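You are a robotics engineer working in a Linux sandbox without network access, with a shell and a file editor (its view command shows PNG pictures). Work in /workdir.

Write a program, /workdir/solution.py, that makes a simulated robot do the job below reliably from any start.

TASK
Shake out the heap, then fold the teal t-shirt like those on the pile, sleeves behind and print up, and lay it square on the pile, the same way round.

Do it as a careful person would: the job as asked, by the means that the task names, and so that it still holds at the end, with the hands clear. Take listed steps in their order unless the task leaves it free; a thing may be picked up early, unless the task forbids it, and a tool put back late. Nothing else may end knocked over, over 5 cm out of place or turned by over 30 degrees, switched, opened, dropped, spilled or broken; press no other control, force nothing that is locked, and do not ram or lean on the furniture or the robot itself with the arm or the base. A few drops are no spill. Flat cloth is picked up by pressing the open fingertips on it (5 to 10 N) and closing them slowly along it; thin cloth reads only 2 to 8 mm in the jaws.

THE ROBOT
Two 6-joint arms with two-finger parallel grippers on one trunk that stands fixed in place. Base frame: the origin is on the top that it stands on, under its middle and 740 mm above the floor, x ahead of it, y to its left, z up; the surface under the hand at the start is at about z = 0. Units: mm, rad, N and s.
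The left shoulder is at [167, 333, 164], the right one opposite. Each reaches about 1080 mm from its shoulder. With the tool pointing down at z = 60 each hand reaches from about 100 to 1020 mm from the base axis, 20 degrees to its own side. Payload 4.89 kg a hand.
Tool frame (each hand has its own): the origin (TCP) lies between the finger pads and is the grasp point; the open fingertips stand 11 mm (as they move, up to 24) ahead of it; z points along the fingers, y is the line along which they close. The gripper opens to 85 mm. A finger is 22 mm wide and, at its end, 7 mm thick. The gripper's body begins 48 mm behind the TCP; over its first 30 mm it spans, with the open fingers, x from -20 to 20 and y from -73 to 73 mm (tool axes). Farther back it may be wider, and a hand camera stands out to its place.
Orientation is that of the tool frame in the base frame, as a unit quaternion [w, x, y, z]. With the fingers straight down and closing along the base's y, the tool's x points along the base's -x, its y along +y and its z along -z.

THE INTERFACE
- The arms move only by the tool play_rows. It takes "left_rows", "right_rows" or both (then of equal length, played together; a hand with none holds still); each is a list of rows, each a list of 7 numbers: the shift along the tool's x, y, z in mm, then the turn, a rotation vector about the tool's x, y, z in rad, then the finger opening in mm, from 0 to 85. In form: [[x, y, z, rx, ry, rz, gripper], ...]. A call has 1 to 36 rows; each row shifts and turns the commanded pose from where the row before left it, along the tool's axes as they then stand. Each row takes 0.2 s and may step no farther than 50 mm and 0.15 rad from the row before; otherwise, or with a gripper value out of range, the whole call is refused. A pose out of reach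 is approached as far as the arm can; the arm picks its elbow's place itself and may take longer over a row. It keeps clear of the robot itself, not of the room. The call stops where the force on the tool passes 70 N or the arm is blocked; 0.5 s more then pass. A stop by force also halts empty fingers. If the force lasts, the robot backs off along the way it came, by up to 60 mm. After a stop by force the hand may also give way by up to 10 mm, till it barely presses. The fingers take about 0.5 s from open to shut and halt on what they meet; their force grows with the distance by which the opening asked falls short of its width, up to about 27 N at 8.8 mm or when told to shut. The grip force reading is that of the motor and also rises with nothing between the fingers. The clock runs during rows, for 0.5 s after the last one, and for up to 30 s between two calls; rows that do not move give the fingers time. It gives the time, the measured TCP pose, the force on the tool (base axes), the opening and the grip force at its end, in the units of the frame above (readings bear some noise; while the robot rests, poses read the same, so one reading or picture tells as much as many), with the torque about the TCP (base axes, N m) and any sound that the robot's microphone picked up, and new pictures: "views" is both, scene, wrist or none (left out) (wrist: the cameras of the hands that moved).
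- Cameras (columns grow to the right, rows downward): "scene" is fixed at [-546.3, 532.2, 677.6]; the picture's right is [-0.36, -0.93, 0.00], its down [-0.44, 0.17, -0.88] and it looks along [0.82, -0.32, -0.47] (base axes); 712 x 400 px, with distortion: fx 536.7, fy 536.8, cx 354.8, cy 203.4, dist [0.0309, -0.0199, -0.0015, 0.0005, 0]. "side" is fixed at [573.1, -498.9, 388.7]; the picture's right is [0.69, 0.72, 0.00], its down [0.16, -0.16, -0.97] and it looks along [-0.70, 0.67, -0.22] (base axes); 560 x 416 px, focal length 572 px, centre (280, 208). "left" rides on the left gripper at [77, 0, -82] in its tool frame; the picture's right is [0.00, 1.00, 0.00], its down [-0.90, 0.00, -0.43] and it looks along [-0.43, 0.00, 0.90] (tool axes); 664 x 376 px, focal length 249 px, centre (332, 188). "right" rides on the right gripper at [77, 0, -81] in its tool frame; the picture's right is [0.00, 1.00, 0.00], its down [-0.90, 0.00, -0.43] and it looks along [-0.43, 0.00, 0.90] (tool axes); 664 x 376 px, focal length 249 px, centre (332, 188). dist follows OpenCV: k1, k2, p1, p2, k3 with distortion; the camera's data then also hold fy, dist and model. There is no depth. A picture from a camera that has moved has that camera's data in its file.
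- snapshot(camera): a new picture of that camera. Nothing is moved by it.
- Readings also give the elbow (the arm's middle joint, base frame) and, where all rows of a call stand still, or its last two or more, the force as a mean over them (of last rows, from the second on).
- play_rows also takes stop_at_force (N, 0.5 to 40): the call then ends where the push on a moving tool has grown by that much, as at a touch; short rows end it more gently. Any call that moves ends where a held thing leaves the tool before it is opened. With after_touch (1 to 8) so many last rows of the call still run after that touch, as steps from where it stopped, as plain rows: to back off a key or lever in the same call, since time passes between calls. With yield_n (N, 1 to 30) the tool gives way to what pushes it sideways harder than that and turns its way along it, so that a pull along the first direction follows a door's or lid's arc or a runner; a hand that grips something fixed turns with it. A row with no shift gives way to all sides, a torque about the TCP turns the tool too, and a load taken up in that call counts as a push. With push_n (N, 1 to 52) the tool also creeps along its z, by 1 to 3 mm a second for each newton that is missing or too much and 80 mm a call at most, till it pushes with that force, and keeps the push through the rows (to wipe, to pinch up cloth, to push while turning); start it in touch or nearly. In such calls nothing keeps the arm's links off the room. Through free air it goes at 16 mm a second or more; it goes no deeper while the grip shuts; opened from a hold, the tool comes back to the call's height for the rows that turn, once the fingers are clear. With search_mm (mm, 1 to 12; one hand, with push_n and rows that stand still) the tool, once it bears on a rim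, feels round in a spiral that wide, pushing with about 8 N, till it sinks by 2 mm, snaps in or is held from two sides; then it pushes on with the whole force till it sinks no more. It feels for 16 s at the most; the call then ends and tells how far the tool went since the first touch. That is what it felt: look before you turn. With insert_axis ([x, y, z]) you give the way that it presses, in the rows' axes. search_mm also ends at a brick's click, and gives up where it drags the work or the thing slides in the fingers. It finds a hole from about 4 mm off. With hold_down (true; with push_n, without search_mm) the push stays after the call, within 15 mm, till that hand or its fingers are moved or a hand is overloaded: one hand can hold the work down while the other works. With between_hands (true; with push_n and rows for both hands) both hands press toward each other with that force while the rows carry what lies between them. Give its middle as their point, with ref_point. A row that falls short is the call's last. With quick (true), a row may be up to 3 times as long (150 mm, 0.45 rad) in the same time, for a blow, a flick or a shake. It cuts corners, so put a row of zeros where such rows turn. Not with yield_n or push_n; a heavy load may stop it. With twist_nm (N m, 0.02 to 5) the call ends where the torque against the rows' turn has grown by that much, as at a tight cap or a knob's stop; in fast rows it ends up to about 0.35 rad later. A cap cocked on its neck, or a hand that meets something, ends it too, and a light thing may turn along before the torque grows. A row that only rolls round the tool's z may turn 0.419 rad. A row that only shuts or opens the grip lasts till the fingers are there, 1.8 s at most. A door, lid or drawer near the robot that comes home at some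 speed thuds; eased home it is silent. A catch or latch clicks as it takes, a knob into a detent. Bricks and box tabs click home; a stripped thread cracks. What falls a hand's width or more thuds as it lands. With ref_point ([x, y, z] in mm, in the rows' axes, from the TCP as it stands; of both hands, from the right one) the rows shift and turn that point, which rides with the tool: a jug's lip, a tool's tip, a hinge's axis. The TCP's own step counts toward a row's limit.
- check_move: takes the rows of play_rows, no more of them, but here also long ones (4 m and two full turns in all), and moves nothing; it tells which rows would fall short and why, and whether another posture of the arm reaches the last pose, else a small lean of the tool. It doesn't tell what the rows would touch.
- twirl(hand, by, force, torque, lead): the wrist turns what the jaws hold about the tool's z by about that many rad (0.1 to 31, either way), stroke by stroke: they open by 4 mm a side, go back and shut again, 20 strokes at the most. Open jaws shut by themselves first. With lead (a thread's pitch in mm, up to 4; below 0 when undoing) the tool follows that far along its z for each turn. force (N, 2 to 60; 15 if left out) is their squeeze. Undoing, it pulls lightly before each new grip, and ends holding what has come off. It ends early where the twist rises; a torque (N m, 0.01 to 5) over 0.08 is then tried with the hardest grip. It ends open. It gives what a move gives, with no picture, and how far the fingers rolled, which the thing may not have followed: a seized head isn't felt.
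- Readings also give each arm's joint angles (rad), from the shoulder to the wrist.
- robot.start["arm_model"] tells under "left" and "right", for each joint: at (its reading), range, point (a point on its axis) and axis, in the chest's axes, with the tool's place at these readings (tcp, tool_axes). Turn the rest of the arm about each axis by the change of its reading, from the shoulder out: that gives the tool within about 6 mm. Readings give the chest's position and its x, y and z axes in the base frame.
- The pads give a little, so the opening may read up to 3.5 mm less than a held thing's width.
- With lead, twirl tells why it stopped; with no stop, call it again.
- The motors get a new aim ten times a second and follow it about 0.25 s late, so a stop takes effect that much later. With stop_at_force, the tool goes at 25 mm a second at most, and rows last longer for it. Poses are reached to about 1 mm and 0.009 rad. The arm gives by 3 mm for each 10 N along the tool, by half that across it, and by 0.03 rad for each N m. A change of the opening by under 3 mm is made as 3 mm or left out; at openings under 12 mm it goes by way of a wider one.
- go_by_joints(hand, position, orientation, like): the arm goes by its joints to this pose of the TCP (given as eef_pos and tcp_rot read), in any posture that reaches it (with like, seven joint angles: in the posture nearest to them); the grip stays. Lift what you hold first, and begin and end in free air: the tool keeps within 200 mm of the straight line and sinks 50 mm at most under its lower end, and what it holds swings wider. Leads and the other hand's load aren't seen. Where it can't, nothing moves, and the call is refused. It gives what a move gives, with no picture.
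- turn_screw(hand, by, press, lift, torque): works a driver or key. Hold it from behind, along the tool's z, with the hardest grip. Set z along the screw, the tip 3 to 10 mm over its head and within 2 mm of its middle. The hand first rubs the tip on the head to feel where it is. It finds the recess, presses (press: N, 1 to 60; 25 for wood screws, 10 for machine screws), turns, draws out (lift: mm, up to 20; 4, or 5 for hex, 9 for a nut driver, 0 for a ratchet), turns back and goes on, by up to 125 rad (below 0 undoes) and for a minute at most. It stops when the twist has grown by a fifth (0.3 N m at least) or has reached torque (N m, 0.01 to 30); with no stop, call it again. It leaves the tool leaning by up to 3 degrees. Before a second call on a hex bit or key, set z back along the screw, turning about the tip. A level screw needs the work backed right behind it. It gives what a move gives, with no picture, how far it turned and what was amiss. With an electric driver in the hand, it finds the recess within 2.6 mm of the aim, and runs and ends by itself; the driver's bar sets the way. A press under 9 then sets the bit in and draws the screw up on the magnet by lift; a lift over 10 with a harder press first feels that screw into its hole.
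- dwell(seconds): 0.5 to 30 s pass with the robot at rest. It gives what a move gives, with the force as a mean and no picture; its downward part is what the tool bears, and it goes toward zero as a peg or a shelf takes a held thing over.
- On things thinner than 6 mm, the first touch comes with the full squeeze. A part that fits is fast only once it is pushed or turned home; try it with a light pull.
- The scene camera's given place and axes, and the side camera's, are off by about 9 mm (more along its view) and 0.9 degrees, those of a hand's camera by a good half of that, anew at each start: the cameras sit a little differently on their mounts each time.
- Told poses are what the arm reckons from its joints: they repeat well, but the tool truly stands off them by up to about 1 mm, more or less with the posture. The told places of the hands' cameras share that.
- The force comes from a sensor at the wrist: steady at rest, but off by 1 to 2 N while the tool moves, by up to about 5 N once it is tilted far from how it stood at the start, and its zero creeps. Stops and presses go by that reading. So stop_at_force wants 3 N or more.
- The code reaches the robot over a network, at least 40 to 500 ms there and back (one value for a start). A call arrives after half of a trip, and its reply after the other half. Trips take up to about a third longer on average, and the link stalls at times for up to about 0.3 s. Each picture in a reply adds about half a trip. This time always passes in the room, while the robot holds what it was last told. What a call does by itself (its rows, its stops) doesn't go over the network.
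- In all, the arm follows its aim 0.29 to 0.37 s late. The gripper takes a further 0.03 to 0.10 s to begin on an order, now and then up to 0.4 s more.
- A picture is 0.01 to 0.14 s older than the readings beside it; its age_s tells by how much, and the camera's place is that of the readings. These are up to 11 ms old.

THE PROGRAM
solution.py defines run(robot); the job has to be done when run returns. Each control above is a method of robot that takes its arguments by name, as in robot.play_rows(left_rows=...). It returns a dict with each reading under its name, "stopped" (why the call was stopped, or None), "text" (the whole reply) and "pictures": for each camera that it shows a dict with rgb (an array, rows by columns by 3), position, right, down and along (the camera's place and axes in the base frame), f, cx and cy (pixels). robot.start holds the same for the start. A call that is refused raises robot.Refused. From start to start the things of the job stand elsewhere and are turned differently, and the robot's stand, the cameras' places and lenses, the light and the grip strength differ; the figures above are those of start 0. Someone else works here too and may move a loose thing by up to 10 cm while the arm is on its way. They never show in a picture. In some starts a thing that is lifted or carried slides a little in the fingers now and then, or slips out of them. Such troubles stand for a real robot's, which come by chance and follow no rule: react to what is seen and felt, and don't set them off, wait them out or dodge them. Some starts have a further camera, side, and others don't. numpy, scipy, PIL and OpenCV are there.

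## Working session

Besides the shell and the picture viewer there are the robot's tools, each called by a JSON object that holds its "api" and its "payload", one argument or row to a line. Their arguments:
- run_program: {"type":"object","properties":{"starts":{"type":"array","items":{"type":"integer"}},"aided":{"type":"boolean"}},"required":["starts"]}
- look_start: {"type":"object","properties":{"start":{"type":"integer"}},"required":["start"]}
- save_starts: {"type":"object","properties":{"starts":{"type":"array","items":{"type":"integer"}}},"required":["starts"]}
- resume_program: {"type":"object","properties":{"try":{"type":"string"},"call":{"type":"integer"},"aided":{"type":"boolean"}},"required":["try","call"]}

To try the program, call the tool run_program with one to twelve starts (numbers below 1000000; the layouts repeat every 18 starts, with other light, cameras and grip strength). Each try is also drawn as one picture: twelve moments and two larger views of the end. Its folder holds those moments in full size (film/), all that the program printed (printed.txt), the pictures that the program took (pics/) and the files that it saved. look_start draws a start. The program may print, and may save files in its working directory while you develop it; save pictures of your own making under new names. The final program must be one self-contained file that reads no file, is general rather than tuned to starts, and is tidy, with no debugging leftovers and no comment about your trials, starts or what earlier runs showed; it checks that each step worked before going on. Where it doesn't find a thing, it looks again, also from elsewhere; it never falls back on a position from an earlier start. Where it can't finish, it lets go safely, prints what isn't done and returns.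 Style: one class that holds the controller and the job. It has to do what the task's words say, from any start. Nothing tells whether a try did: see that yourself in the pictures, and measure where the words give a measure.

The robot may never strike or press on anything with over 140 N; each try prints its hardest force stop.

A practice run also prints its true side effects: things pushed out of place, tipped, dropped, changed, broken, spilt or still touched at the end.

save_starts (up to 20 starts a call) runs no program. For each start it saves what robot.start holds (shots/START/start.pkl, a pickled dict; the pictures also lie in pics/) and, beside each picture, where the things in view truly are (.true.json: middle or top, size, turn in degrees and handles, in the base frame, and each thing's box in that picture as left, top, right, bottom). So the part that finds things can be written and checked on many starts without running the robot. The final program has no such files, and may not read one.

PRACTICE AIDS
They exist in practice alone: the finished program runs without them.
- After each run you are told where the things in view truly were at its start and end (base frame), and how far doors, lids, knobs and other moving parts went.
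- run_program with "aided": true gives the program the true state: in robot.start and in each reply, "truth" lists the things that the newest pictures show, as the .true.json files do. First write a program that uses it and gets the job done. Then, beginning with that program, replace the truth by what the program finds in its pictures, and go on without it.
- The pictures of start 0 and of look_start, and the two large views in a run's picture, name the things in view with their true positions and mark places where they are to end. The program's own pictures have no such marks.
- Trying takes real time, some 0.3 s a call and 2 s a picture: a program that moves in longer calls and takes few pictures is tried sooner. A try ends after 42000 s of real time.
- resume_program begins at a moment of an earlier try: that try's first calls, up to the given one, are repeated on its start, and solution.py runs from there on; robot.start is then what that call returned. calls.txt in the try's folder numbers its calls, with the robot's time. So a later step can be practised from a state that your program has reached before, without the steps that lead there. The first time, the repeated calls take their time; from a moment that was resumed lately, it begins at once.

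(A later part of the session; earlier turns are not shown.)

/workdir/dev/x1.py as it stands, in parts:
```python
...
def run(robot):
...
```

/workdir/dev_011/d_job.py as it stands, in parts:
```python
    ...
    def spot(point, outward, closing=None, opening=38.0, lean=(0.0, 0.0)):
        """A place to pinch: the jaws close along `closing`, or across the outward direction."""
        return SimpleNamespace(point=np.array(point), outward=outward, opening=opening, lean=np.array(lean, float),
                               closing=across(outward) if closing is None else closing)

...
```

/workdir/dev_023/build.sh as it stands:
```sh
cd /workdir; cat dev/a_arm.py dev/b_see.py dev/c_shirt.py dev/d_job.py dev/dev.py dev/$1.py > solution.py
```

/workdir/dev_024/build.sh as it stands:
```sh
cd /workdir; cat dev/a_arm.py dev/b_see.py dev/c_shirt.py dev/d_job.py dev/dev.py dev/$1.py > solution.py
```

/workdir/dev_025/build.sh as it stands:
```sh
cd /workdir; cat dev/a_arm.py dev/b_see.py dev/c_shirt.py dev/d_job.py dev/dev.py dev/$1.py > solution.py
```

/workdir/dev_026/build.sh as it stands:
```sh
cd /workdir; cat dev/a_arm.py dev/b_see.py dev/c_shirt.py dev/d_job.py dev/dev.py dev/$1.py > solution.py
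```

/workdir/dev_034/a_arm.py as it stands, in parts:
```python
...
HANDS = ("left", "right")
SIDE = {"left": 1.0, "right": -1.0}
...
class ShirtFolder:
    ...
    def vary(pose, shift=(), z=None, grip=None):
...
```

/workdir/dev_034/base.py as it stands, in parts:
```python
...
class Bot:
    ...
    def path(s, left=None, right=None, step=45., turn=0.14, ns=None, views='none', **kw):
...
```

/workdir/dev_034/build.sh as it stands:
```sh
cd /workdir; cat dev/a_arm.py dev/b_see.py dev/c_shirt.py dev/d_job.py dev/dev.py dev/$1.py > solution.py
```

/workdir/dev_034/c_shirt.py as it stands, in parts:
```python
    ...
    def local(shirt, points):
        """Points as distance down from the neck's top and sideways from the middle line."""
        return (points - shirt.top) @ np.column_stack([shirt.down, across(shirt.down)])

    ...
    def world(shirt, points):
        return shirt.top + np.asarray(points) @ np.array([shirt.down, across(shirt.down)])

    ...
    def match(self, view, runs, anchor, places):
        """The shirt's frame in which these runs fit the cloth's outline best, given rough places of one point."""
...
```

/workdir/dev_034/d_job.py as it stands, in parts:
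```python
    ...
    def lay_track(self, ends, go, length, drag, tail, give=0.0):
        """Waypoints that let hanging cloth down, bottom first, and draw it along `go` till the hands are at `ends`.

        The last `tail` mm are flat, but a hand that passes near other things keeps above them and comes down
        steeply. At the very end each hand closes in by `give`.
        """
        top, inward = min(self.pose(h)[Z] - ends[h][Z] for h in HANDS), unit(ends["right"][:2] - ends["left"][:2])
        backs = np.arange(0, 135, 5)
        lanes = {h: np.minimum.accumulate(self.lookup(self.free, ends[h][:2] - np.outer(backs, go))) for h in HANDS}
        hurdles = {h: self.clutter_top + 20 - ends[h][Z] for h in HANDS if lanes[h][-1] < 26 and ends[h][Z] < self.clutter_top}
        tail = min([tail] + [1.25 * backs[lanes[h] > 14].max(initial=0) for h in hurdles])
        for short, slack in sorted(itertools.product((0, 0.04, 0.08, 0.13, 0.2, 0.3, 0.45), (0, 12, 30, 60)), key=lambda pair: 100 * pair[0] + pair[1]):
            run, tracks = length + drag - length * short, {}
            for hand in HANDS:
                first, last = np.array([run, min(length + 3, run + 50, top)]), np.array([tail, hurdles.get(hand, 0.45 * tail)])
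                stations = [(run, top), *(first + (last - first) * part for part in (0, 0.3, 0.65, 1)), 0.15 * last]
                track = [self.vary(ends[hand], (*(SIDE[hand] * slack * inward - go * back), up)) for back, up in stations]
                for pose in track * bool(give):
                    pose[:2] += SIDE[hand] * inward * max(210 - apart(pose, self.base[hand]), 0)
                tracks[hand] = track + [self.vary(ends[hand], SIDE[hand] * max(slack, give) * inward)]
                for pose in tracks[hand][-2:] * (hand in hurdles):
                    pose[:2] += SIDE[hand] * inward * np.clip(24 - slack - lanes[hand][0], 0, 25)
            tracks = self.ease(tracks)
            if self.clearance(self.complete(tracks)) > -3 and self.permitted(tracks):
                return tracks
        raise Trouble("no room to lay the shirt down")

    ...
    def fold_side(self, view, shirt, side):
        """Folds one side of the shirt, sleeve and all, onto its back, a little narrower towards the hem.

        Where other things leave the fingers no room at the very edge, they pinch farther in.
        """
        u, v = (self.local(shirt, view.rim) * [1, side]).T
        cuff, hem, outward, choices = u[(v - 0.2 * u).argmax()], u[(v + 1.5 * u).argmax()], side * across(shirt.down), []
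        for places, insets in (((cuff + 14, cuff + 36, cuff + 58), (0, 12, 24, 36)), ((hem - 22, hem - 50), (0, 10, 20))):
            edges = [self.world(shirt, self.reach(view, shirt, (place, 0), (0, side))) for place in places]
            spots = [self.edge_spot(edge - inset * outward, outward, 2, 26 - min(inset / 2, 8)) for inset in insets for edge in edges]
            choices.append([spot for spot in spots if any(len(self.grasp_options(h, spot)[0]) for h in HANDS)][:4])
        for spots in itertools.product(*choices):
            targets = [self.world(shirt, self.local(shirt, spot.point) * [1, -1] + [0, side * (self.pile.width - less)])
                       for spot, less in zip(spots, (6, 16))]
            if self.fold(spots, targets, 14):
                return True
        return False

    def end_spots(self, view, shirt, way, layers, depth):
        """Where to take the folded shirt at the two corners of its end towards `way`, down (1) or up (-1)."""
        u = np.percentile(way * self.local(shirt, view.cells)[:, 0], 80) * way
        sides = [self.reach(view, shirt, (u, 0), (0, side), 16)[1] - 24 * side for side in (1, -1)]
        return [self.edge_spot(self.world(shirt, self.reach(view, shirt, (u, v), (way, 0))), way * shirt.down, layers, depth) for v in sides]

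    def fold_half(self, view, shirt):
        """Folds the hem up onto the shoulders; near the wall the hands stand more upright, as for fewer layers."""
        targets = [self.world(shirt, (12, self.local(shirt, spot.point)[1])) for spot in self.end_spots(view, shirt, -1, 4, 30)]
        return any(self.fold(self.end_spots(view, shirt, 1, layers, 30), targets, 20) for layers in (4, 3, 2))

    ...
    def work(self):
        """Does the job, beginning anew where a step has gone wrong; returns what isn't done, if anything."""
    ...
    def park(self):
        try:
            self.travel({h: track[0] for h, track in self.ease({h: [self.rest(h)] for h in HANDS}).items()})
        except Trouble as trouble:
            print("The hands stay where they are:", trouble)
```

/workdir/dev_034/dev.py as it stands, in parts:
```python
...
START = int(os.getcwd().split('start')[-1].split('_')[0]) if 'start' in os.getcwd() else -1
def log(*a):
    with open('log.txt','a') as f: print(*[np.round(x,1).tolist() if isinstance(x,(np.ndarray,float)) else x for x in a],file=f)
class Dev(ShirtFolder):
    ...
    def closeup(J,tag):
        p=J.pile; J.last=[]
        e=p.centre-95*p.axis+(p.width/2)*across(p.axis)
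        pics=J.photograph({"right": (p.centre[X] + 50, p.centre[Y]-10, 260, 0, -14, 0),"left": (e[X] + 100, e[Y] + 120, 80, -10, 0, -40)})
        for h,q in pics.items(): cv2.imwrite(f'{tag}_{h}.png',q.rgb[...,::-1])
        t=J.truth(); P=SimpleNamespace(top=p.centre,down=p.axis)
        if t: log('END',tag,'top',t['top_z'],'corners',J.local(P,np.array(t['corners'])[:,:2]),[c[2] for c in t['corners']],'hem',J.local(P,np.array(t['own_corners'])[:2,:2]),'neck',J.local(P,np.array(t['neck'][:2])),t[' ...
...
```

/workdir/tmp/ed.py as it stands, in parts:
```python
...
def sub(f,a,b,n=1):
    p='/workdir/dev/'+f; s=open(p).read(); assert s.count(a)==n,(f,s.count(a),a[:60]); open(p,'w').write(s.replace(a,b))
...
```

View /workdir/tmp/m.png

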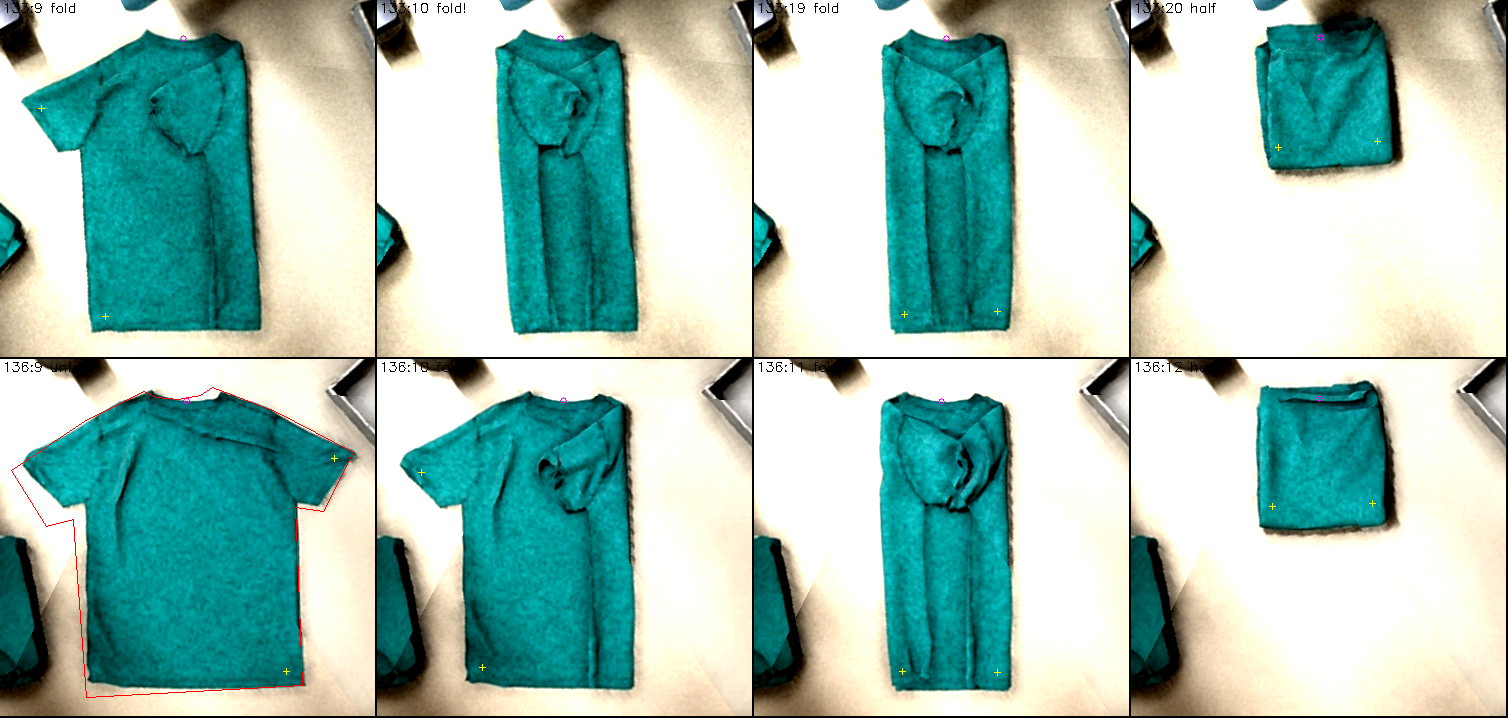

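```bash
cd /workdir; PAD=1 XR="(60,790)" YR="(-230,560)" python3 dev/looks.py tmp/m.png 7 3.6 runs/034_start126; grep -E '^(>>|dump|misfit|flap|TROUBLE|pile|run|NOT)' runs/034_start126/log.txt | cut -c1-110 | awk '/^dump/{printf "\n"} {printf "%s | ", $0}' | sed 's/pile \[[^|]*site/site/' | cut -c1-260 | head -30
```

```text
site [162.0, 136.0] -6.0 middle 164.9 | 
dump 1  | >> draw_out | 
dump 2 shake | >> open_further | run 515 of 470  w0 t70 z43,43 | 
dump 3 open | misfit [] 79100.0 43156.0 0.0 | >> lay_by_cuffs | run 416 of 365  w0 t70 z43,82 | 
dump 4 cuffs | misfit [] 74856.0 43732.0 248.0 | flap None up False | >> lay_by_diagonal | run 518 of 470  w0 t70 z43,43 | 
dump 5 diag | misfit [] 21212.0 7268.0 344.0 | flap None up False | >> lay_by_cuffs | run 418 of 365  w0 t70 z82,82 | 
dump 6 cuffs | misfit [] 42328.0 27212.0 0.0 | flap (True, [[141.0, 109.0], [123.0, -91.0], [254.0, 95.0], [213.0, -103.0]]) up True | >> unfold | 
dump 7 unfold | misfit [] 6588.0 36.0 0.0 | flap None up True | >> lay_by_cuffs | site [162.0, 136.0] -6.0 middle 164.9 | run 376 of 365  w0 t3 z82,82 | 
dump 8 cuffs | misfit [] 38348.0 20332.0 124.0 | flap (True, [[126.0, 108.0], [125.0, -92.0], [199.0, 110.0], [209.0, -90.0]]) up False | >> unfold | 
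dump 9 unfold | misfit [] 32652.0 15992.0 80.0 | flap None up False | >> lay_by_diagonal | run 520 of 470  w0 t70 z43,43 | 
dump 10 diag | misfit [] 63648.0 42712.0 0.0 | >> lay_by_cuffs | run 417 of 365  w0 t70 z82,82 | 
dump 11 cuffs | misfit [] 41108.0 24484.0 0.0 | flap (True, [[116.0, 87.0], [123.0, -112.0], [195.0, 90.0], [207.0, -110.0]]) up True | >> unfold | 
dump 12 unfold | misfit [] 35668.0 21204.0 140.0 | flap (False, [[95.0, 84.0], [111.0, -116.0], [134.0, 91.0], [160.0, -108.0]]) up True | >> lay_by_cuffs | site [162.0, 136.0] -6.0 middle 164.9 | run 376 of 365  w0 t3 z82,82 | 
dump 13 cuffs | misfit [] 36592.0 18244.0 324.0 | flap (True, [[135.0, 110.0], [137.0, -90.0], [224.0, 114.0], [232.0, -86.0]]) up False | >> lay_by_cuffs | site [162.0, 136.0] -6.0 middle 164.9 | >> lay_by_diagonal | run 519 of 470  w0 t70 z43,43 | 
dump 14 diag | misfit [] 58604.0 40232.0 84.0 | >> lay_by_cuffs | run 417 of 365  w0 t70 z82,82 | 
dump 15 cuffs | misfit [] 35236.0 24036.0 0.0 | flap (True, [[112.0, 115.0], [108.0, -85.0], [205.0, 115.0], [188.0, -85.0]]) up True | >> unfold | 
dump 16 unfold | misfit [] 4080.0 844.0 0.0 | flap None up True | >> lay_by_cuffs | site [162.0, 136.0] -6.0 middle 164.9 | run 376 of 365  w0 t1 z82,82 | 
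dump 17 cuffs | misfit [] 38720.0 21600.0 144.0 | flap (True, [[116.0, 80.0], [123.0, -120.0], [201.0, 82.0], [210.0, -118.0]]) up False | >> unfold | 
dump 18 unfold | misfit [] 21612.0 7428.0 0.0 | flap None up False | >> lay_by_diagonal | run 520 of 470  w0 t70 z43,43 | 
dump 19 diag | misfit [] 56100.0 37072.0 0.0 | >> lay_by_cuffs | run 418 of 365  w0 t70 z82,82 | 
dump 20 cuffs | misfit [] 53668.0 33340.0 0.0 | flap (True, [[157.0, 121.0], [136.0, -78.0], [271.0, 107.0], [248.0, -93.0]]) up False | >> lay_by_cuffs | site [162.0, 136.0] -6.0 middle 164.9 | run 419 of 365  w0 t70 z43,43 | 
dump 21 cuffs | misfit [] 37792.0 21152.0 0.0 | flap (False, [[116.0, 77.0], [139.0, -122.0], [212.0, 93.0], [225.0, -107.0]]) up False | >> lay_by_cuffs | run 417 of 365  w0 t70 z82,82 | 
dump 22 cuffs | misfit [] 50100.0 31012.0 8.0 | flap (True, [[153.0, 114.0], [140.0, -86.0], [254.0, 105.0], [248.0, -95.0]]) up False | >> lay_by_diagonal | run 519 of 470  w0 t70 z43,43 | 
dump 23 diag | misfit [] 67864.0 46180.0 396.0 | >> lay_by_cuffs | run 418 of 365  w0 t70 z82,82 | 
dump 24 cuffs | misfit [] 43064.0 28060.0 0.0 | flap (True, [[124.0, 91.0], [137.0, -109.0], [216.0, 98.0], [237.0, -101.0]]) up True | >> unfold | 
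dump 25 unfold | misfit [] 4492.0 228.0 0.0 | flap None up True | >> lay_by_cuffs | site [162.0, 136.0] -6.0 middle 164.9 | run 376 of 365  w0 t0 z82,82 | 
dump 26 cuffs | misfit [] 36948.0 20380.0 48.0 | flap (True, [[123.0, 107.0], [120.0, -93.0], [214.0, 107.0], [207.0, -93.0]]) up False | >> unfold | 
dump 27 unfold | misfit [] 8416.0 844.0 0.0 | misfit [] 8704.0 956.0 0.0 | misfit [] 8704.0 956.0 0.0 | >> fold_side | 
dump 28 fold | misfit ['left'] 8536.0 1248.0 0.0 | misfit ['left'] 8536.0 1248.0 0.0 | >> fold_side | 
dump 29 fold | misfit ['left', 'right'] 1280.0 1280.0 140.0 | misfit ['left', 'right'] 1280.0 1280.0 140.0 | >> fold_half | 
```

View /workdir/tmp/m.png

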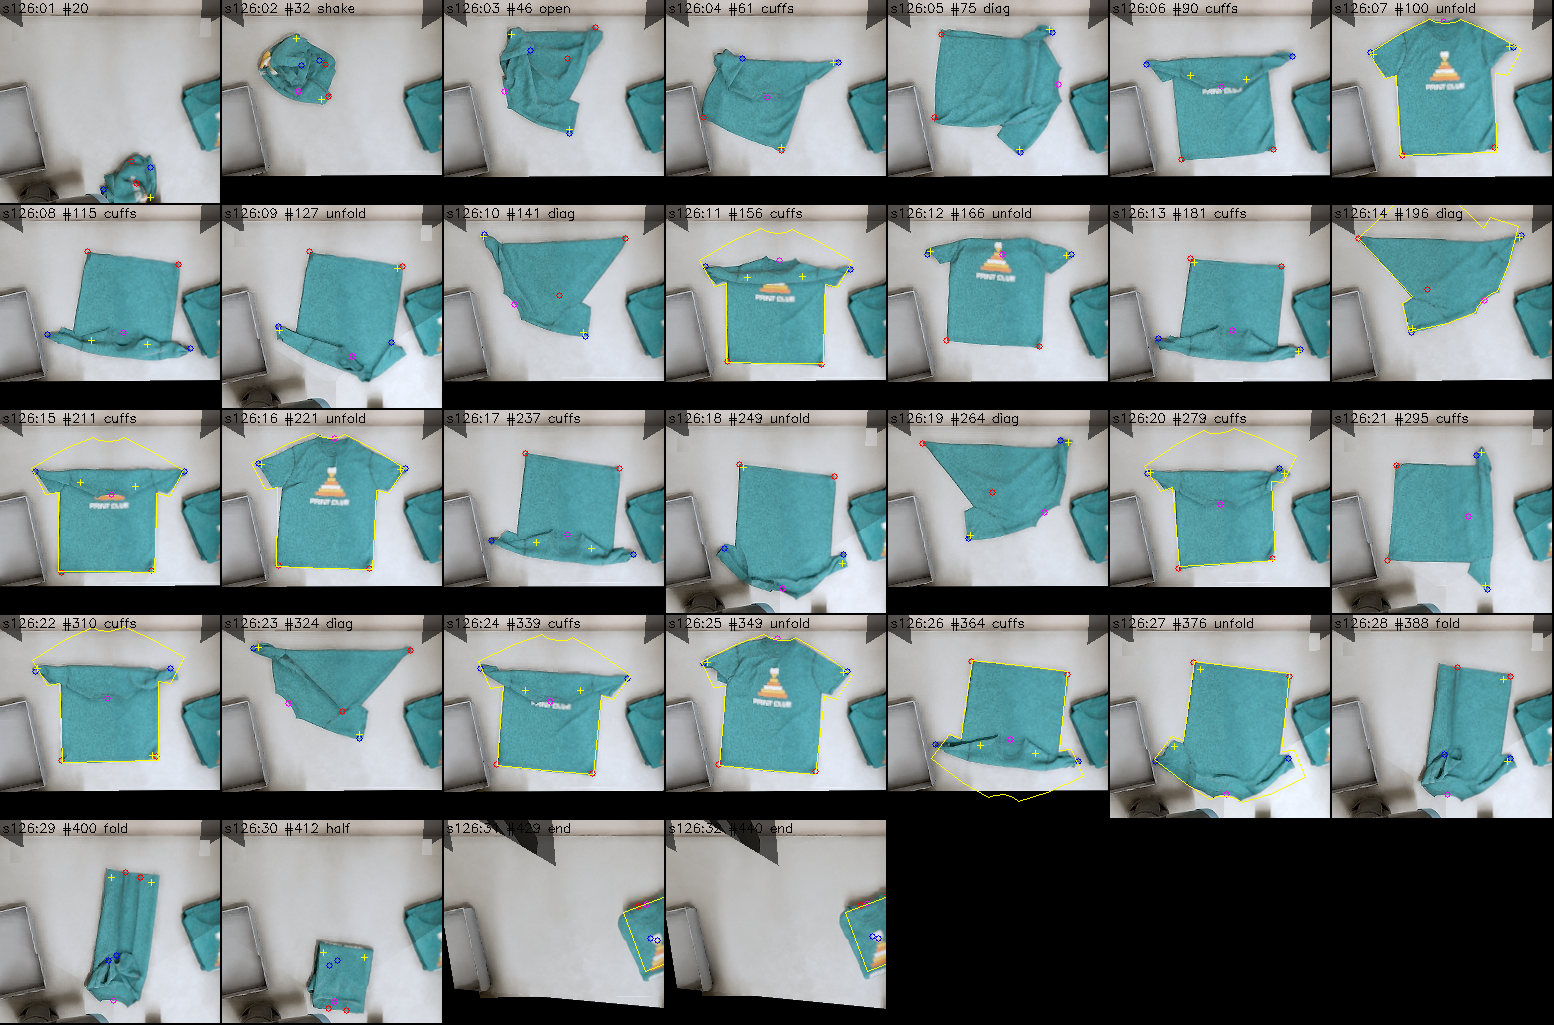

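```bash
cd /workdir; cat > dev/sitelays.py <<'E'
import sys,glob,re
rows=[]
for r in sys.argv[1:]:
  for d in sorted(glob.glob(f'/workdir/runs/{r}_start*')):
    s=int(d.split('start')[1]); L=[l for l in open(d+'/log.txt').read().split('\n') if re.match(r'(>>|dump|misfit|pile|run|TROUBLE|#)',l)]
    for i,l in enumerate(L):
        if l.startswith('>> lay_by_cuffs') and L[i+1].startswith('pile'):
            j=i+2; run=None; last=None
            while j<len(L) and not L[j].startswith(('>>','dump')):
                if L[j].startswith('run'): run=L[j]; last=L[j+1]
                j+=1
            if not run or j==len(L) or not L[j].startswith('dump'): continue
            P=[list(map(float,p.split(','))) for p in re.findall(r'[lr]:\[([^\]]*)\]',last)]
            if len(P)<2 or abs(P[0][1]-P[1][1])<300: continue
            nxt=[x[3:] for x in L[j:] if x.startswith('>>')][:2]; mis=[x[10:] for x in L[j:] if x.startswith('misfit')][1:2]
            rows.append((s%18,r,s,L[j].split()[1],L[i+1][L[i+1].find('site')+5:L[i+1].find('middle')],run[run.find('w'):],nxt,mis))
for x in sorted(rows): print(*x[:6],'OK ' if x[6][1:]==['fold_side'] else 'no ',x[6][0][:6],*x[7])
E
python3 dev/sitelays.py 024 026 034 | sed 's/\.0//g'
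```

```text
0 024 90 7 [162, 136] -6  w0 t0 z12,80 OK  unfold 4128 292 0
0 026 108 18 [162, 136] -6  w24 t1 z82,82 no  unfold 5356 2784 0
0 026 108 24 [162, 136] -6  w24 t0 z82,82 no  unfold 31616 15856 248
0 026 108 31 [162, 136] -6  w24 t0 z82,82 OK  unfold 3548 1324 0
0 026 108 9 [162, 136] -6  w24 t0 z82,82 no  unfold 10136 3456 0
0 034 126 13 [162, 136] -6  w0 t3 z82,82 no  lay_by 58604 40232 84
0 034 126 17 [162, 136] -6  w0 t1 z82,82 no  unfold 21612 7428 0
0 034 126 26 [162, 136] -6  w0 t0 z82,82 OK  unfold 8416 844 0
0 034 126 8 [162, 136] -6  w0 t3 z82,82 no  unfold 32652 15992 80
1 024 91 8 [178, 188] -14  w0 t70 z43,43 OK  unfold 4648 1492 0
1 026 109 7 [186, 188] -14  w0 t70 z43,80 OK  unfold 2832 784 0
2 026 110 13 [138, 128] -18  w0 t70 z43,80 OK  unfold 2928 216 0
3 024 93 14 [130, 208] -20  w0 t68 z42,80 OK  unfold 2580 252 0
3 024 93 8 [130, 256] -30  w0 t70 z43,80 no  lay_by 52312 32304 176
3 026 111 19 [130, 256] -30  w0 t69 z43,80 no  unfold 46292 29028 88
3 026 111 26 [130, 212] -20  w0 t70 z43,80 OK  unfold 1728 132 0
3 026 111 7 [130, 256] -30  w0 t70 z43,80 OK  unfold 5748 1256 356
3 034 129 7 [130, 256] -30  w0 t70 z43,80 OK  unfold 4136 1108 0
4 026 112 9 [210, 84] -4  w0 t70 z80,43 OK  unfold 5076 1196 0
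5 026 113 9 [178, 124] -22  w0 t69 z43,80 OK  unfold 2108 236 0
5 034 131 7 [210, 76] -6  w0 t69 z83,83 OK  unfold 4360 1992 0
6 024 96 11 [178, 168] -30  w0 t70 z43,80 no  unfold 5020 1528 0
6 024 96 15 [178, 168] -30  w0 t70 z43,80 no  unfold 3760 1820 0
6 024 96 20 [226, 76] -2  w0 t70 z80,80 OK  unfold 2440 120 0
6 024 96 7 [178, 168] -30  w0 t70 z43,80 no  unfold 4276 1724 0
6 026 114 12 [178, 168] -30  w0 t69 z43,80 no  unfold 7484 2756 76
6 026 114 16 [178, 168] -30  w0 t70 z43,80 no  unfold 43852 27752 124
6 026 114 8 [178, 168] -30  w0 t69 z43,80 no  unfold 28244 10336 4712
6 034 132 7 [170, 160] -28  w0 t70 z43,80 OK  unfold 4684 1688 0
7 024 97 7 [170, 256] -28  w0 t70 z43,43 OK  unfold 6748 1400 0
7 034 133 16 [170, 256] -28  w0 t70 z43,43 OK  unfold 3804 20 0
7 034 133 7 [170, 256] -28  w0 t70 z43,80 OK  unfold 2944 520 0
8 024 98 5 [218, 52] 0  w0 t70 z43,43 OK  unfold 6400 1460 0
8 034 134 8 [218, 52] 0  w0 t70 z43,83 OK  unfold 2540 60 0
9 024 99 7 [170, 136] -26  w0 t70 z43,80 OK  unfold 3700 256 0
9 034 135 7 [170, 136] -26  w0 t70 z43,80 OK  unfold 5620 1088 0
10 024 100 18 [170, 120] -30  w0 t62 z40,80 OK  unfold 5272 1092 0
10 024 100 8 [170, 120] -30  w0 t62 z40,80 OK  unfold 1808 4 0
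10 026 118 13 [186, 8] 14  w0 t25 z80,23 no  unfold 6676 2864 0
10 026 118 17 [186, 8] 14  w0 t25 z80,23 OK  unfold 4816 2032 0
10 026 118 31 [178, 132] -32  w0 t69 z43,80 no  unfold 26012 12812 0
10 026 118 36 [186, 8] 14  w0 t18 z80,20 OK  unfold 4236 492 0
10 026 118 8 [178, 132] -32  w0 t69 z43,80 no  unfold 13624 7120 0
10 034 136 8 [178, 132] -32  w0 t69 z43,80 OK  unfold 6340 676 0
11 024 101 11 [186, 184] -14  w0 t70 z43,82 OK  unfold 3508 588 0
11 024 101 7 [186, 184] -14  w0 t70 z43,82 no  unfold 6788 2252 4
11 034 137 7 [178, 196] -16  w0 t70 z43,80 OK  unfold 4944 580 0
12 026 120 7 [202, 108] -6  w0 t69 z43,43 OK  unfold 3620 860 0
13 024 103 13 [218, 56] 0  w0 t70 z43,43 OK  unfold 1968 248 0
13 024 103 9 [218, 56] 0  w0 t70 z43,43 no  unfold 3432 1548 0
13 034 139 8 [210, 60] 0  w0 t70 z43,43 OK  unfold 5860 360 0
14 024 104 13 [178, 296] -32  w0 t62 z40,80 no  unfold 5912 1956 0
14 024 104 18 [146, 272] -32  w0 t62 z40,80 OK  unfold 3504 64 0
14 024 104 9 [178, 296] -32  w0 t69 z43,80 no  unfold 9560 5356 0
14 026 122 10 [178, 296] -32  w0 t56 z37,80 OK  unfold 4792 548 0
15 026 123 8 [186, 80] -14  w0 t70 z43,43 OK  unfold 8244 2068 0
16 026 124 11 [178, 124] -18  w0 t0 z12,80 OK  unfold 2500 0 0
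16 026 124 22 [178, 144] -22  w0 t37 z28,80 OK  unfold 3828 1672 0
16 034 142 12 [178, 148] -22  w0 t43 z31,80 OK  unfold 4808 1352 0
16 034 142 8 [178, 148] -22  w0 t43 z31,80 no  unfold 11316 5700 0
17 024 107 10 [170, 236] -28  w0 t70 z43,82 OK  unfold 5132 788 0
17 034 143 10 [170, 240] -28  w0 t70 z43,43 no  unfold 29912 17492 0
17 034 143 20 [170, 240] -28  w0 t70 z43,80 OK  unfold 2848 360 0
```

```bash
cd /workdir; PAD=1 XR="(60,790)" YR="(-230,560)" python3 dev/looks.py tmp/m.png 7 3.6 runs/034_start143:2,3,4,5,6,7,8,9,10,11,12,13,14,15,16,17,18,19,20,21 runs/034_start142:6,7,8,9,10,11,12,13; grep -E '^(>>|dump|misfit|flap|TROUBLE|pile|run|NOT)' runs/034_start143/log.txt | cut -c1-110 | awk '/^dump/{printf "\n"} {printf "%s | ", $0}' | sed 's/pile \[[^|]*site/site/;s/\.0//g' | cut -c1-220 | sed -n '7,18p'
```

```text
dump 6 cuffs | misfit [] 65324 40536 112 | flap (True, [[168, 96], [195, -103], [277, 117], [339, -81]]) up False | >> lay_by_diagonal | run 517 of 470  w0 t70 z43,43 | 
dump 7 diag | misfit [] 64836 44872 904 | >> lay_by_cuffs | run 409 of 365  w0 t70 z43,43 | 
dump 8 cuffs | misfit [] 39624 24996 0 | flap (True, [[120, 108], [118, -92], [213, 108], [194, -92]]) up True | >> unfold | 
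dump 9 unfold | misfit [] 8204 348 0 | flap None up True | >> lay_by_cuffs | site [170, 240] -28 middle 153.2 | run 391 of 365  w0 t70 z43,43 | 
dump 10 cuffs | misfit [] 37524 24120 0 | flap (True, [[117, 96], [111, -104], [195, 91], [195, -109]]) up False | >> unfold | TROUBLE stopped in row 4 (left hand): the held thing left the tool; the commanded pose is now
dump 11 unfold! | misfit [] 29912 17492 0 | flap (True, [[105, 93], [78, -108], [170, 68], [134, -133]]) up False | >> unfold | 
dump 12 unfold | misfit [] 14252 4300 0 | flap None up False | >> lay_by_cuffs | run 409 of 365  w0 t70 z43,43 | 
dump 13 cuffs | misfit [] 45064 27964 4 | flap (True, [[124, 105], [138, -95], [232, 117], [228, -83]]) up True | >> unfold | 
dump 14 unfold | misfit [] 14868 5776 0 | flap None up True | >> lay_by_diagonal | run 517 of 470  w0 t70 z43,43 | 
dump 15 diag | misfit [] 66072 46016 352 | >> lay_by_cuffs | run 409 of 365  w0 t70 z43,43 | 
dump 16 cuffs | misfit [] 47540 28448 116 | flap (True, [[150, 116], [124, -83], [256, 97], [197, -100]]) up True | >> lay_by_diagonal | run 517 of 470  w0 t70 z43,43 | 
dump 17 diag | misfit [] 64972 44788 164 | >> lay_by_cuffs | run 409 of 365  w0 t70 z80,43 | 
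```

View /workdir/tmp/m.png

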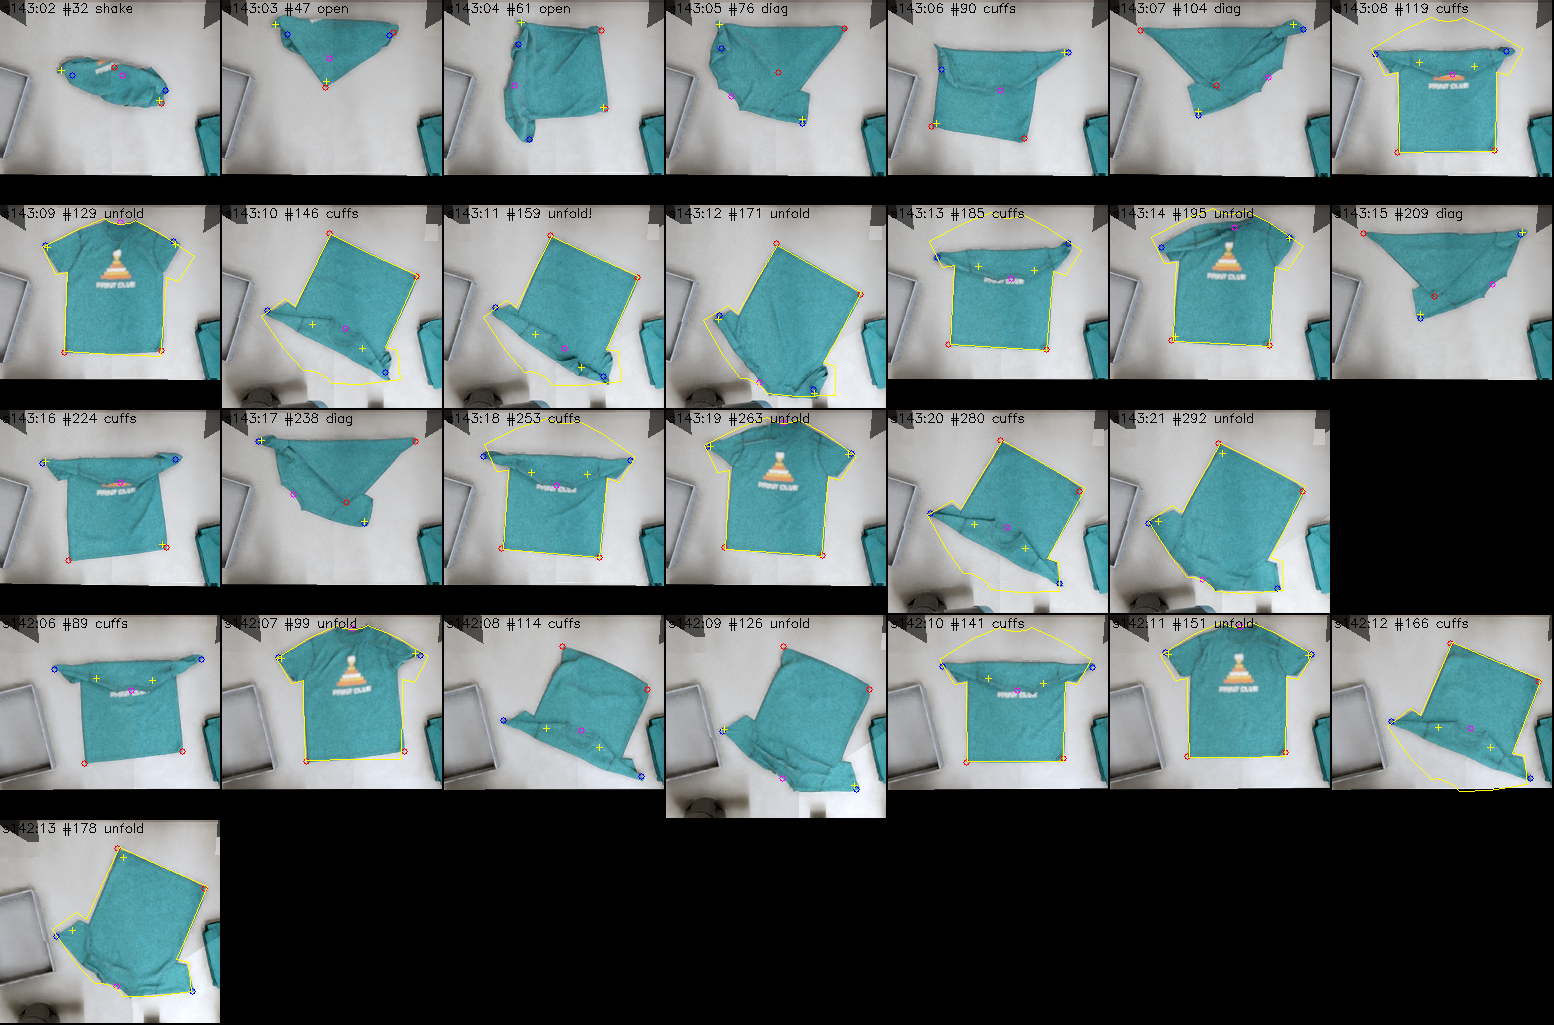

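```bash
cd /workdir; U1=290 RES=1.6 COLS=4 python3 dev/sh.py 034:126:8,9,17,18,26,27 026:108:9,10,18,19,24,25,31,32 024:90:7,8; grep -A8 'run 376' runs/034_start126/log.txt | grep '^#' | cut -c1-230 | sed 's/ M\[[^]]*\]//g' | head -8
```

```text
#111 t=203.9 w=2557  l:[328.6,382.9,82.8,79.6,2.8,-0.2] F[-0.2,-0.7,-0.1] g3.7 r:[271.4,-140.3,83,83.4,0.4,-0.1] F[-0.8,1.1,0.4] g3.1
#112 t=208.2 w=2637  l:[325.3,369.7,12.2,86.5,-1.1,2.6] F[-0.6,0.3,-0.2] g3.7 r:[276,-105.2,12.2,87.7,1.8,-5.4] F[-0.6,-0.8,0.3] g3.1
#113 t=210.0 w=2664  l:[313.2,376.4,57.8,86,-1,2.7] F[-1,0.3,-0.5] g29.4 r:[261.7,-106.1,57.6,87.7,1.9,-5.3] F[-0.6,-0.5,-1.0] g29.1
#115 t=212.4 w=2671  l:[451,306.2,489.6,0.2,-8.9,-0.4] F[-0.7,0,-0.1] g85.2 r:[451.3,26,488.8,-0,-9.1,0.0] F[-0.5,-0.8,0.0] g85.2
#177 t=322.7 w=3628  l:[328,381.8,83.6,82.5,3.1,-0.3] F[-0.3,-1.2,-1.1] g3.7 r:[271.8,-141.7,83.3,83.7,0.1,-0.5] F[-0.3,0,0.1] g3.7
#178 t=327.0 w=3676  l:[324.9,371.3,12.4,89.1,-1.6,2.9] F[0.5,0.8,0.3] g3.7 r:[275.8,-105.7,11.8,87.6,-0.3,-8.0] F[-1.1,-0.6,0.5] g3.7
#179 t=328.8 w=3691  l:[311.6,376.4,57.4,89.2,-1.4,2.9] F[-1,0,-0.9] g29.4 r:[261.8,-105.9,56.3,87.6,-0.1,-8.0] F[-0.1,0,0.1] g29.4
#181 t=331.3 w=3699  l:[452.1,305.2,488.9,-0.1,-9.4,0.1] F[-1.1,-0.4,-0.5] g85.2 r:[451.2,25.5,489.4,-0,-9.3,0.0] F[-0.4,-0.2,-0.5] g85.2
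```

View /workdir/tmp/m.png

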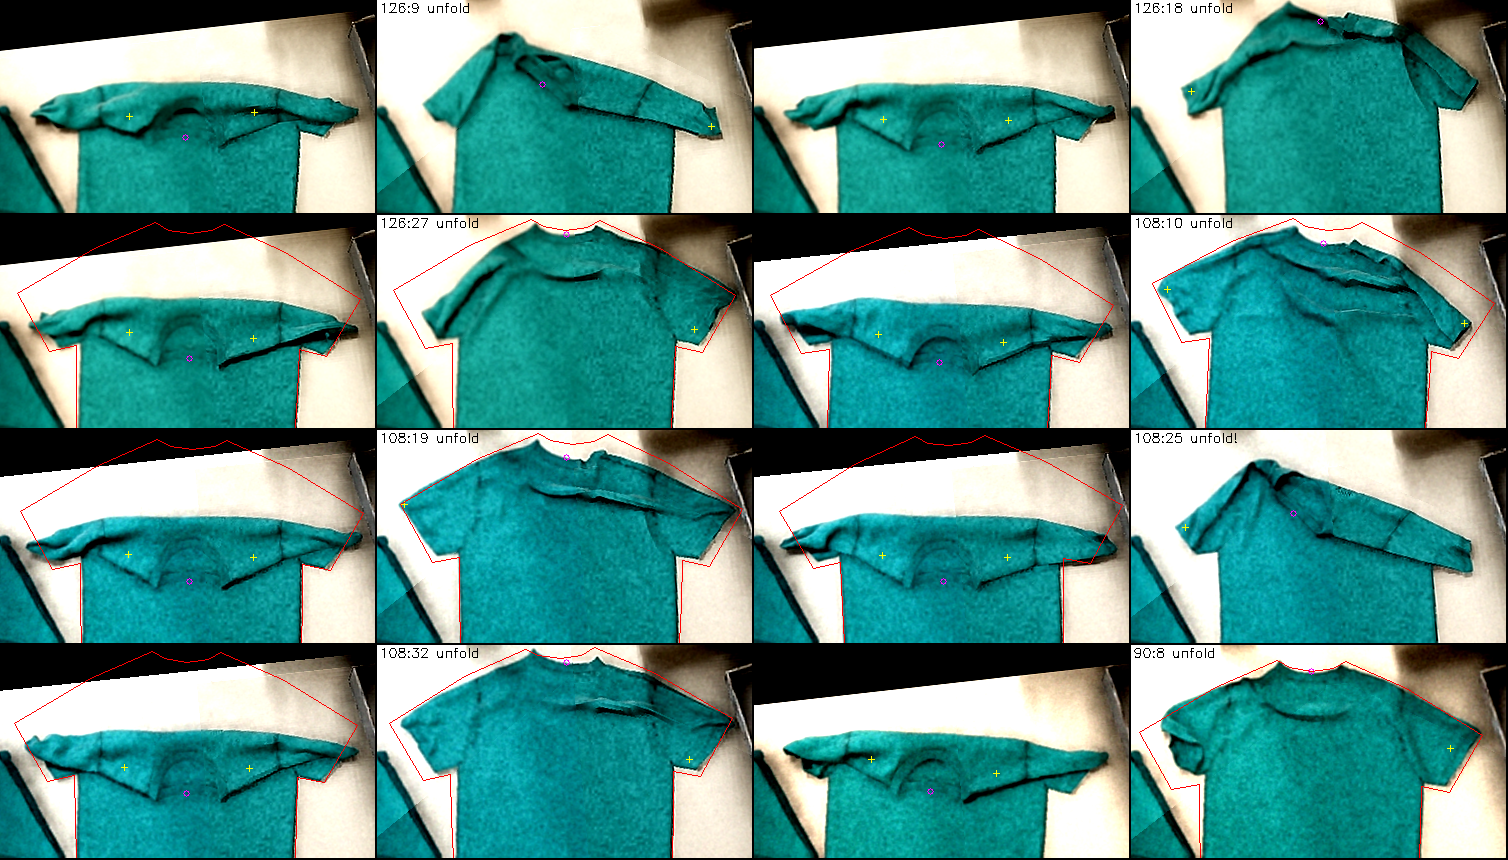

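```bash
cd /workdir; cat tmp/ed.py; cat > tmp/e1.py <<'E'
import sys; sys.path.insert(0,'/workdir/tmp')
from ed import *
f='d_job.py'
sub(f,'''        The last `tail` mm are flat, but a hand that passes near other things keeps above them and comes down
        steeply. At the very end each hand closes in by `give`.
''','''        The last `tail` mm are flat, but a hand that passes near other things keeps above them, closes in as far
        as they demand and comes down steeply. At the very end each hand has closed in by `give` at least.
''')
sub(f,'''        tail = min([tail] + [1.25 * backs[lanes[h] > 14].max(initial=0) for h in hurdles])
''','''        tail = min([tail] + [1.25 * backs[lanes[h] > 14].max(initial=LEAST_TAIL) for h in hurdles])
        insets = {h: np.clip(([14, 21, 21] - np.interp([0.8 * tail, 0.15 * tail, 0], backs, lanes[h])) * (h in hurdles), [0, 0, give], 45) for h in HANDS}
''')
sub(f,'''                tracks[hand] = track + [self.vary(ends[hand], SIDE[hand] * max(slack, give) * inward)]
                for pose in tracks[hand][-2:] * (hand in hurdles):
                    pose[:2] += SIDE[hand] * inward * np.clip(24 - slack - lanes[hand][0], 0, 25)
''','''                tracks[hand] = track + [self.vary(ends[hand], SIDE[hand] * slack * inward)]
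                for pose, inset in zip(tracks[hand][-3:], insets[hand]):
                    pose[:2] += SIDE[hand] * inward * max(inset - slack, 0)
''')
sub(f,'zip(spots, (6, 16))','zip(spots, (6, 25))')
sub(f,'''        targets = [self.world(shirt, (12, self.local(shirt, spot.point)[1])) for spot in self.end_spots(view, shirt, -1, 4, 30)]
''','''        hem, top = (self.local(shirt, [spot.point for spot in self.end_spots(view, shirt, way, 4, 30)]) for way in (1, -1))
        targets = self.world(shirt, np.column_stack([12 + np.clip(hem[:, 0].mean() - hem[:, 0], -6, 6), top[:, 1]]))
''')
E
python3 tmp/e1.py; grep -n "LEAST_TAIL\|insets" dev/d_job.py
```

```text
import sys
def sub(f,a,b,n=1):
    p='/workdir/dev/'+f; s=open(p).read(); assert s.count(a)==n,(f,s.count(a),a[:60]); open(p,'w').write(s.replace(a,b))
def func(f,name,new):
    import re
    p='/workdir/dev/'+f; s=open(p).read(); m=re.search(r'    def %s\(.*?\n(?=\n    def |\n    @|\n    # ---|\Z)'%name,s,re.S); assert m,name
    open(p,'w').write(s[:m.start()]+new.strip('\n')+'\n'+s[m.end():])
102:        tail = min([tail] + [1.25 * backs[lanes[h] > 14].max(initial=LEAST_TAIL) for h in hurdles])
103:        insets = {h: np.clip(([14, 21, 21] - np.interp([0.8 * tail, 0.15 * tail, 0], backs, lanes[h])) * (h in hurdles), [0, 0, give], 45) for h in HANDS}
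113:                for pose, inset in zip(tracks[hand][-3:], insets[hand]):
261:        for places, insets in (((cuff + 14, cuff + 36, cuff + 58), (0, 12, 24, 36)), ((hem - 22, hem - 50), (0, 10, 20))):
263:            spots = [self.edge_spot(edge - inset * outward, outward, 2, 26 - min(inset / 2, 8)) for inset in insets for edge in edges]
```

```bash
cd /workdir; cat > dev/x1.py <<'E'
PATIENCE=480
LEAST_TAIL=40 if START//18%2 else 30
def run(robot):
    J=Dev(robot)
    try:
        u=J.work(); log('RESULT',u); print(str(u)[-40:],end=' ')
        if u is None: J.closeup('a')
        J.park()
    except Exception: log(traceback.format_exc()); print('CRASH')
    print(*J.story)
E
sh dev/build.sh x1; cd tmp; time python3 dry3.py kafbp 0,3,10,16 2>&1 | tail -30 | cut -c1-900
```

```text
s 0 site [162. 140.] -6 free 5 4 AK: rl0/0 w33 t38 z82,82>12/20 go174[376] unfold: lr0/0>13/16 AF: lr0/0 w0 t70 z82,82>0/0 go0[417] unfold: rl0/0>3/5 >site: rl0/0 w33 t38 z82,82>10/18 go174[376] fold+1: lr0/22>21/27 fold-1: rl22/0>19/19 half: lr0/0>15/14 pile: lr0/0 w0 t45 z101,101 L-10 0,-9,0|0,-10,0 0,0,0|0,0,0 r28[218]
s 3 site [130. 260.] -30 free 23 162 AK: rl0/0 w0 t70 z43,82>0/0 go150[376] unfold: lr0/0>14/13 AF: lr0/0 w0 t70 z82,43>0/0 go0[416] unfold: rl0/0>6/4 >site: rl0/0 w0 t70 z43,82>0/0 go150[376] fold+1: lr22/0>19/19 fold-1: rl0/6>22/8 half: lr0/0>24/14 pile: lr0/0 w0 t45 z99,99 L-20 0,-19,0|0,-18,3 0,0,0|0,0,3 r30[217]
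s 10 site [170. 124.] -30 free 24 90 AK: rl0/0 w0 t68 z42,82>0/1 go150[391] unfold: lr0/0>7/10 AF: lr0/0 w0 t70 z82,43>0/0 go0[406] unfold: rl0/0>4/6 >site: rl0/0 w5 t37 z82,28>7/10 go-166[376] fold+1: rl6/21>20/20 fold-1: rl0/0>19/19 half: lr0/0>19/20 pile: lr0/0 w0 t44 z98,98 L30 8,32,0|-8,30,6 0,41,3|0,40,14 r3[218]
s 16 site [178. 140.] -20 free 21 36 AK: rl0/0 w1 t37 z28,82>3/4 go160[391] unfold: lr0/0>6/14 AF: lr0/0 w0 t70 z43,43>0/0 go0[408] unfold: rl0/0>3/5 >site: rl0/0 w1 t37 z28,82>3/3 go160[391] fold+1: lr22/0>20/19 fold-1: rl22/0>19/19 half: lr0/0>13/7 pile: lr0/0 w0 t45 z102,102 L30 0,29,0|0,29,0 -2,39,-2|3,42,5 r0[218]
real	0m27.778s
user	0m26.179s
sys	0m1.692s
```

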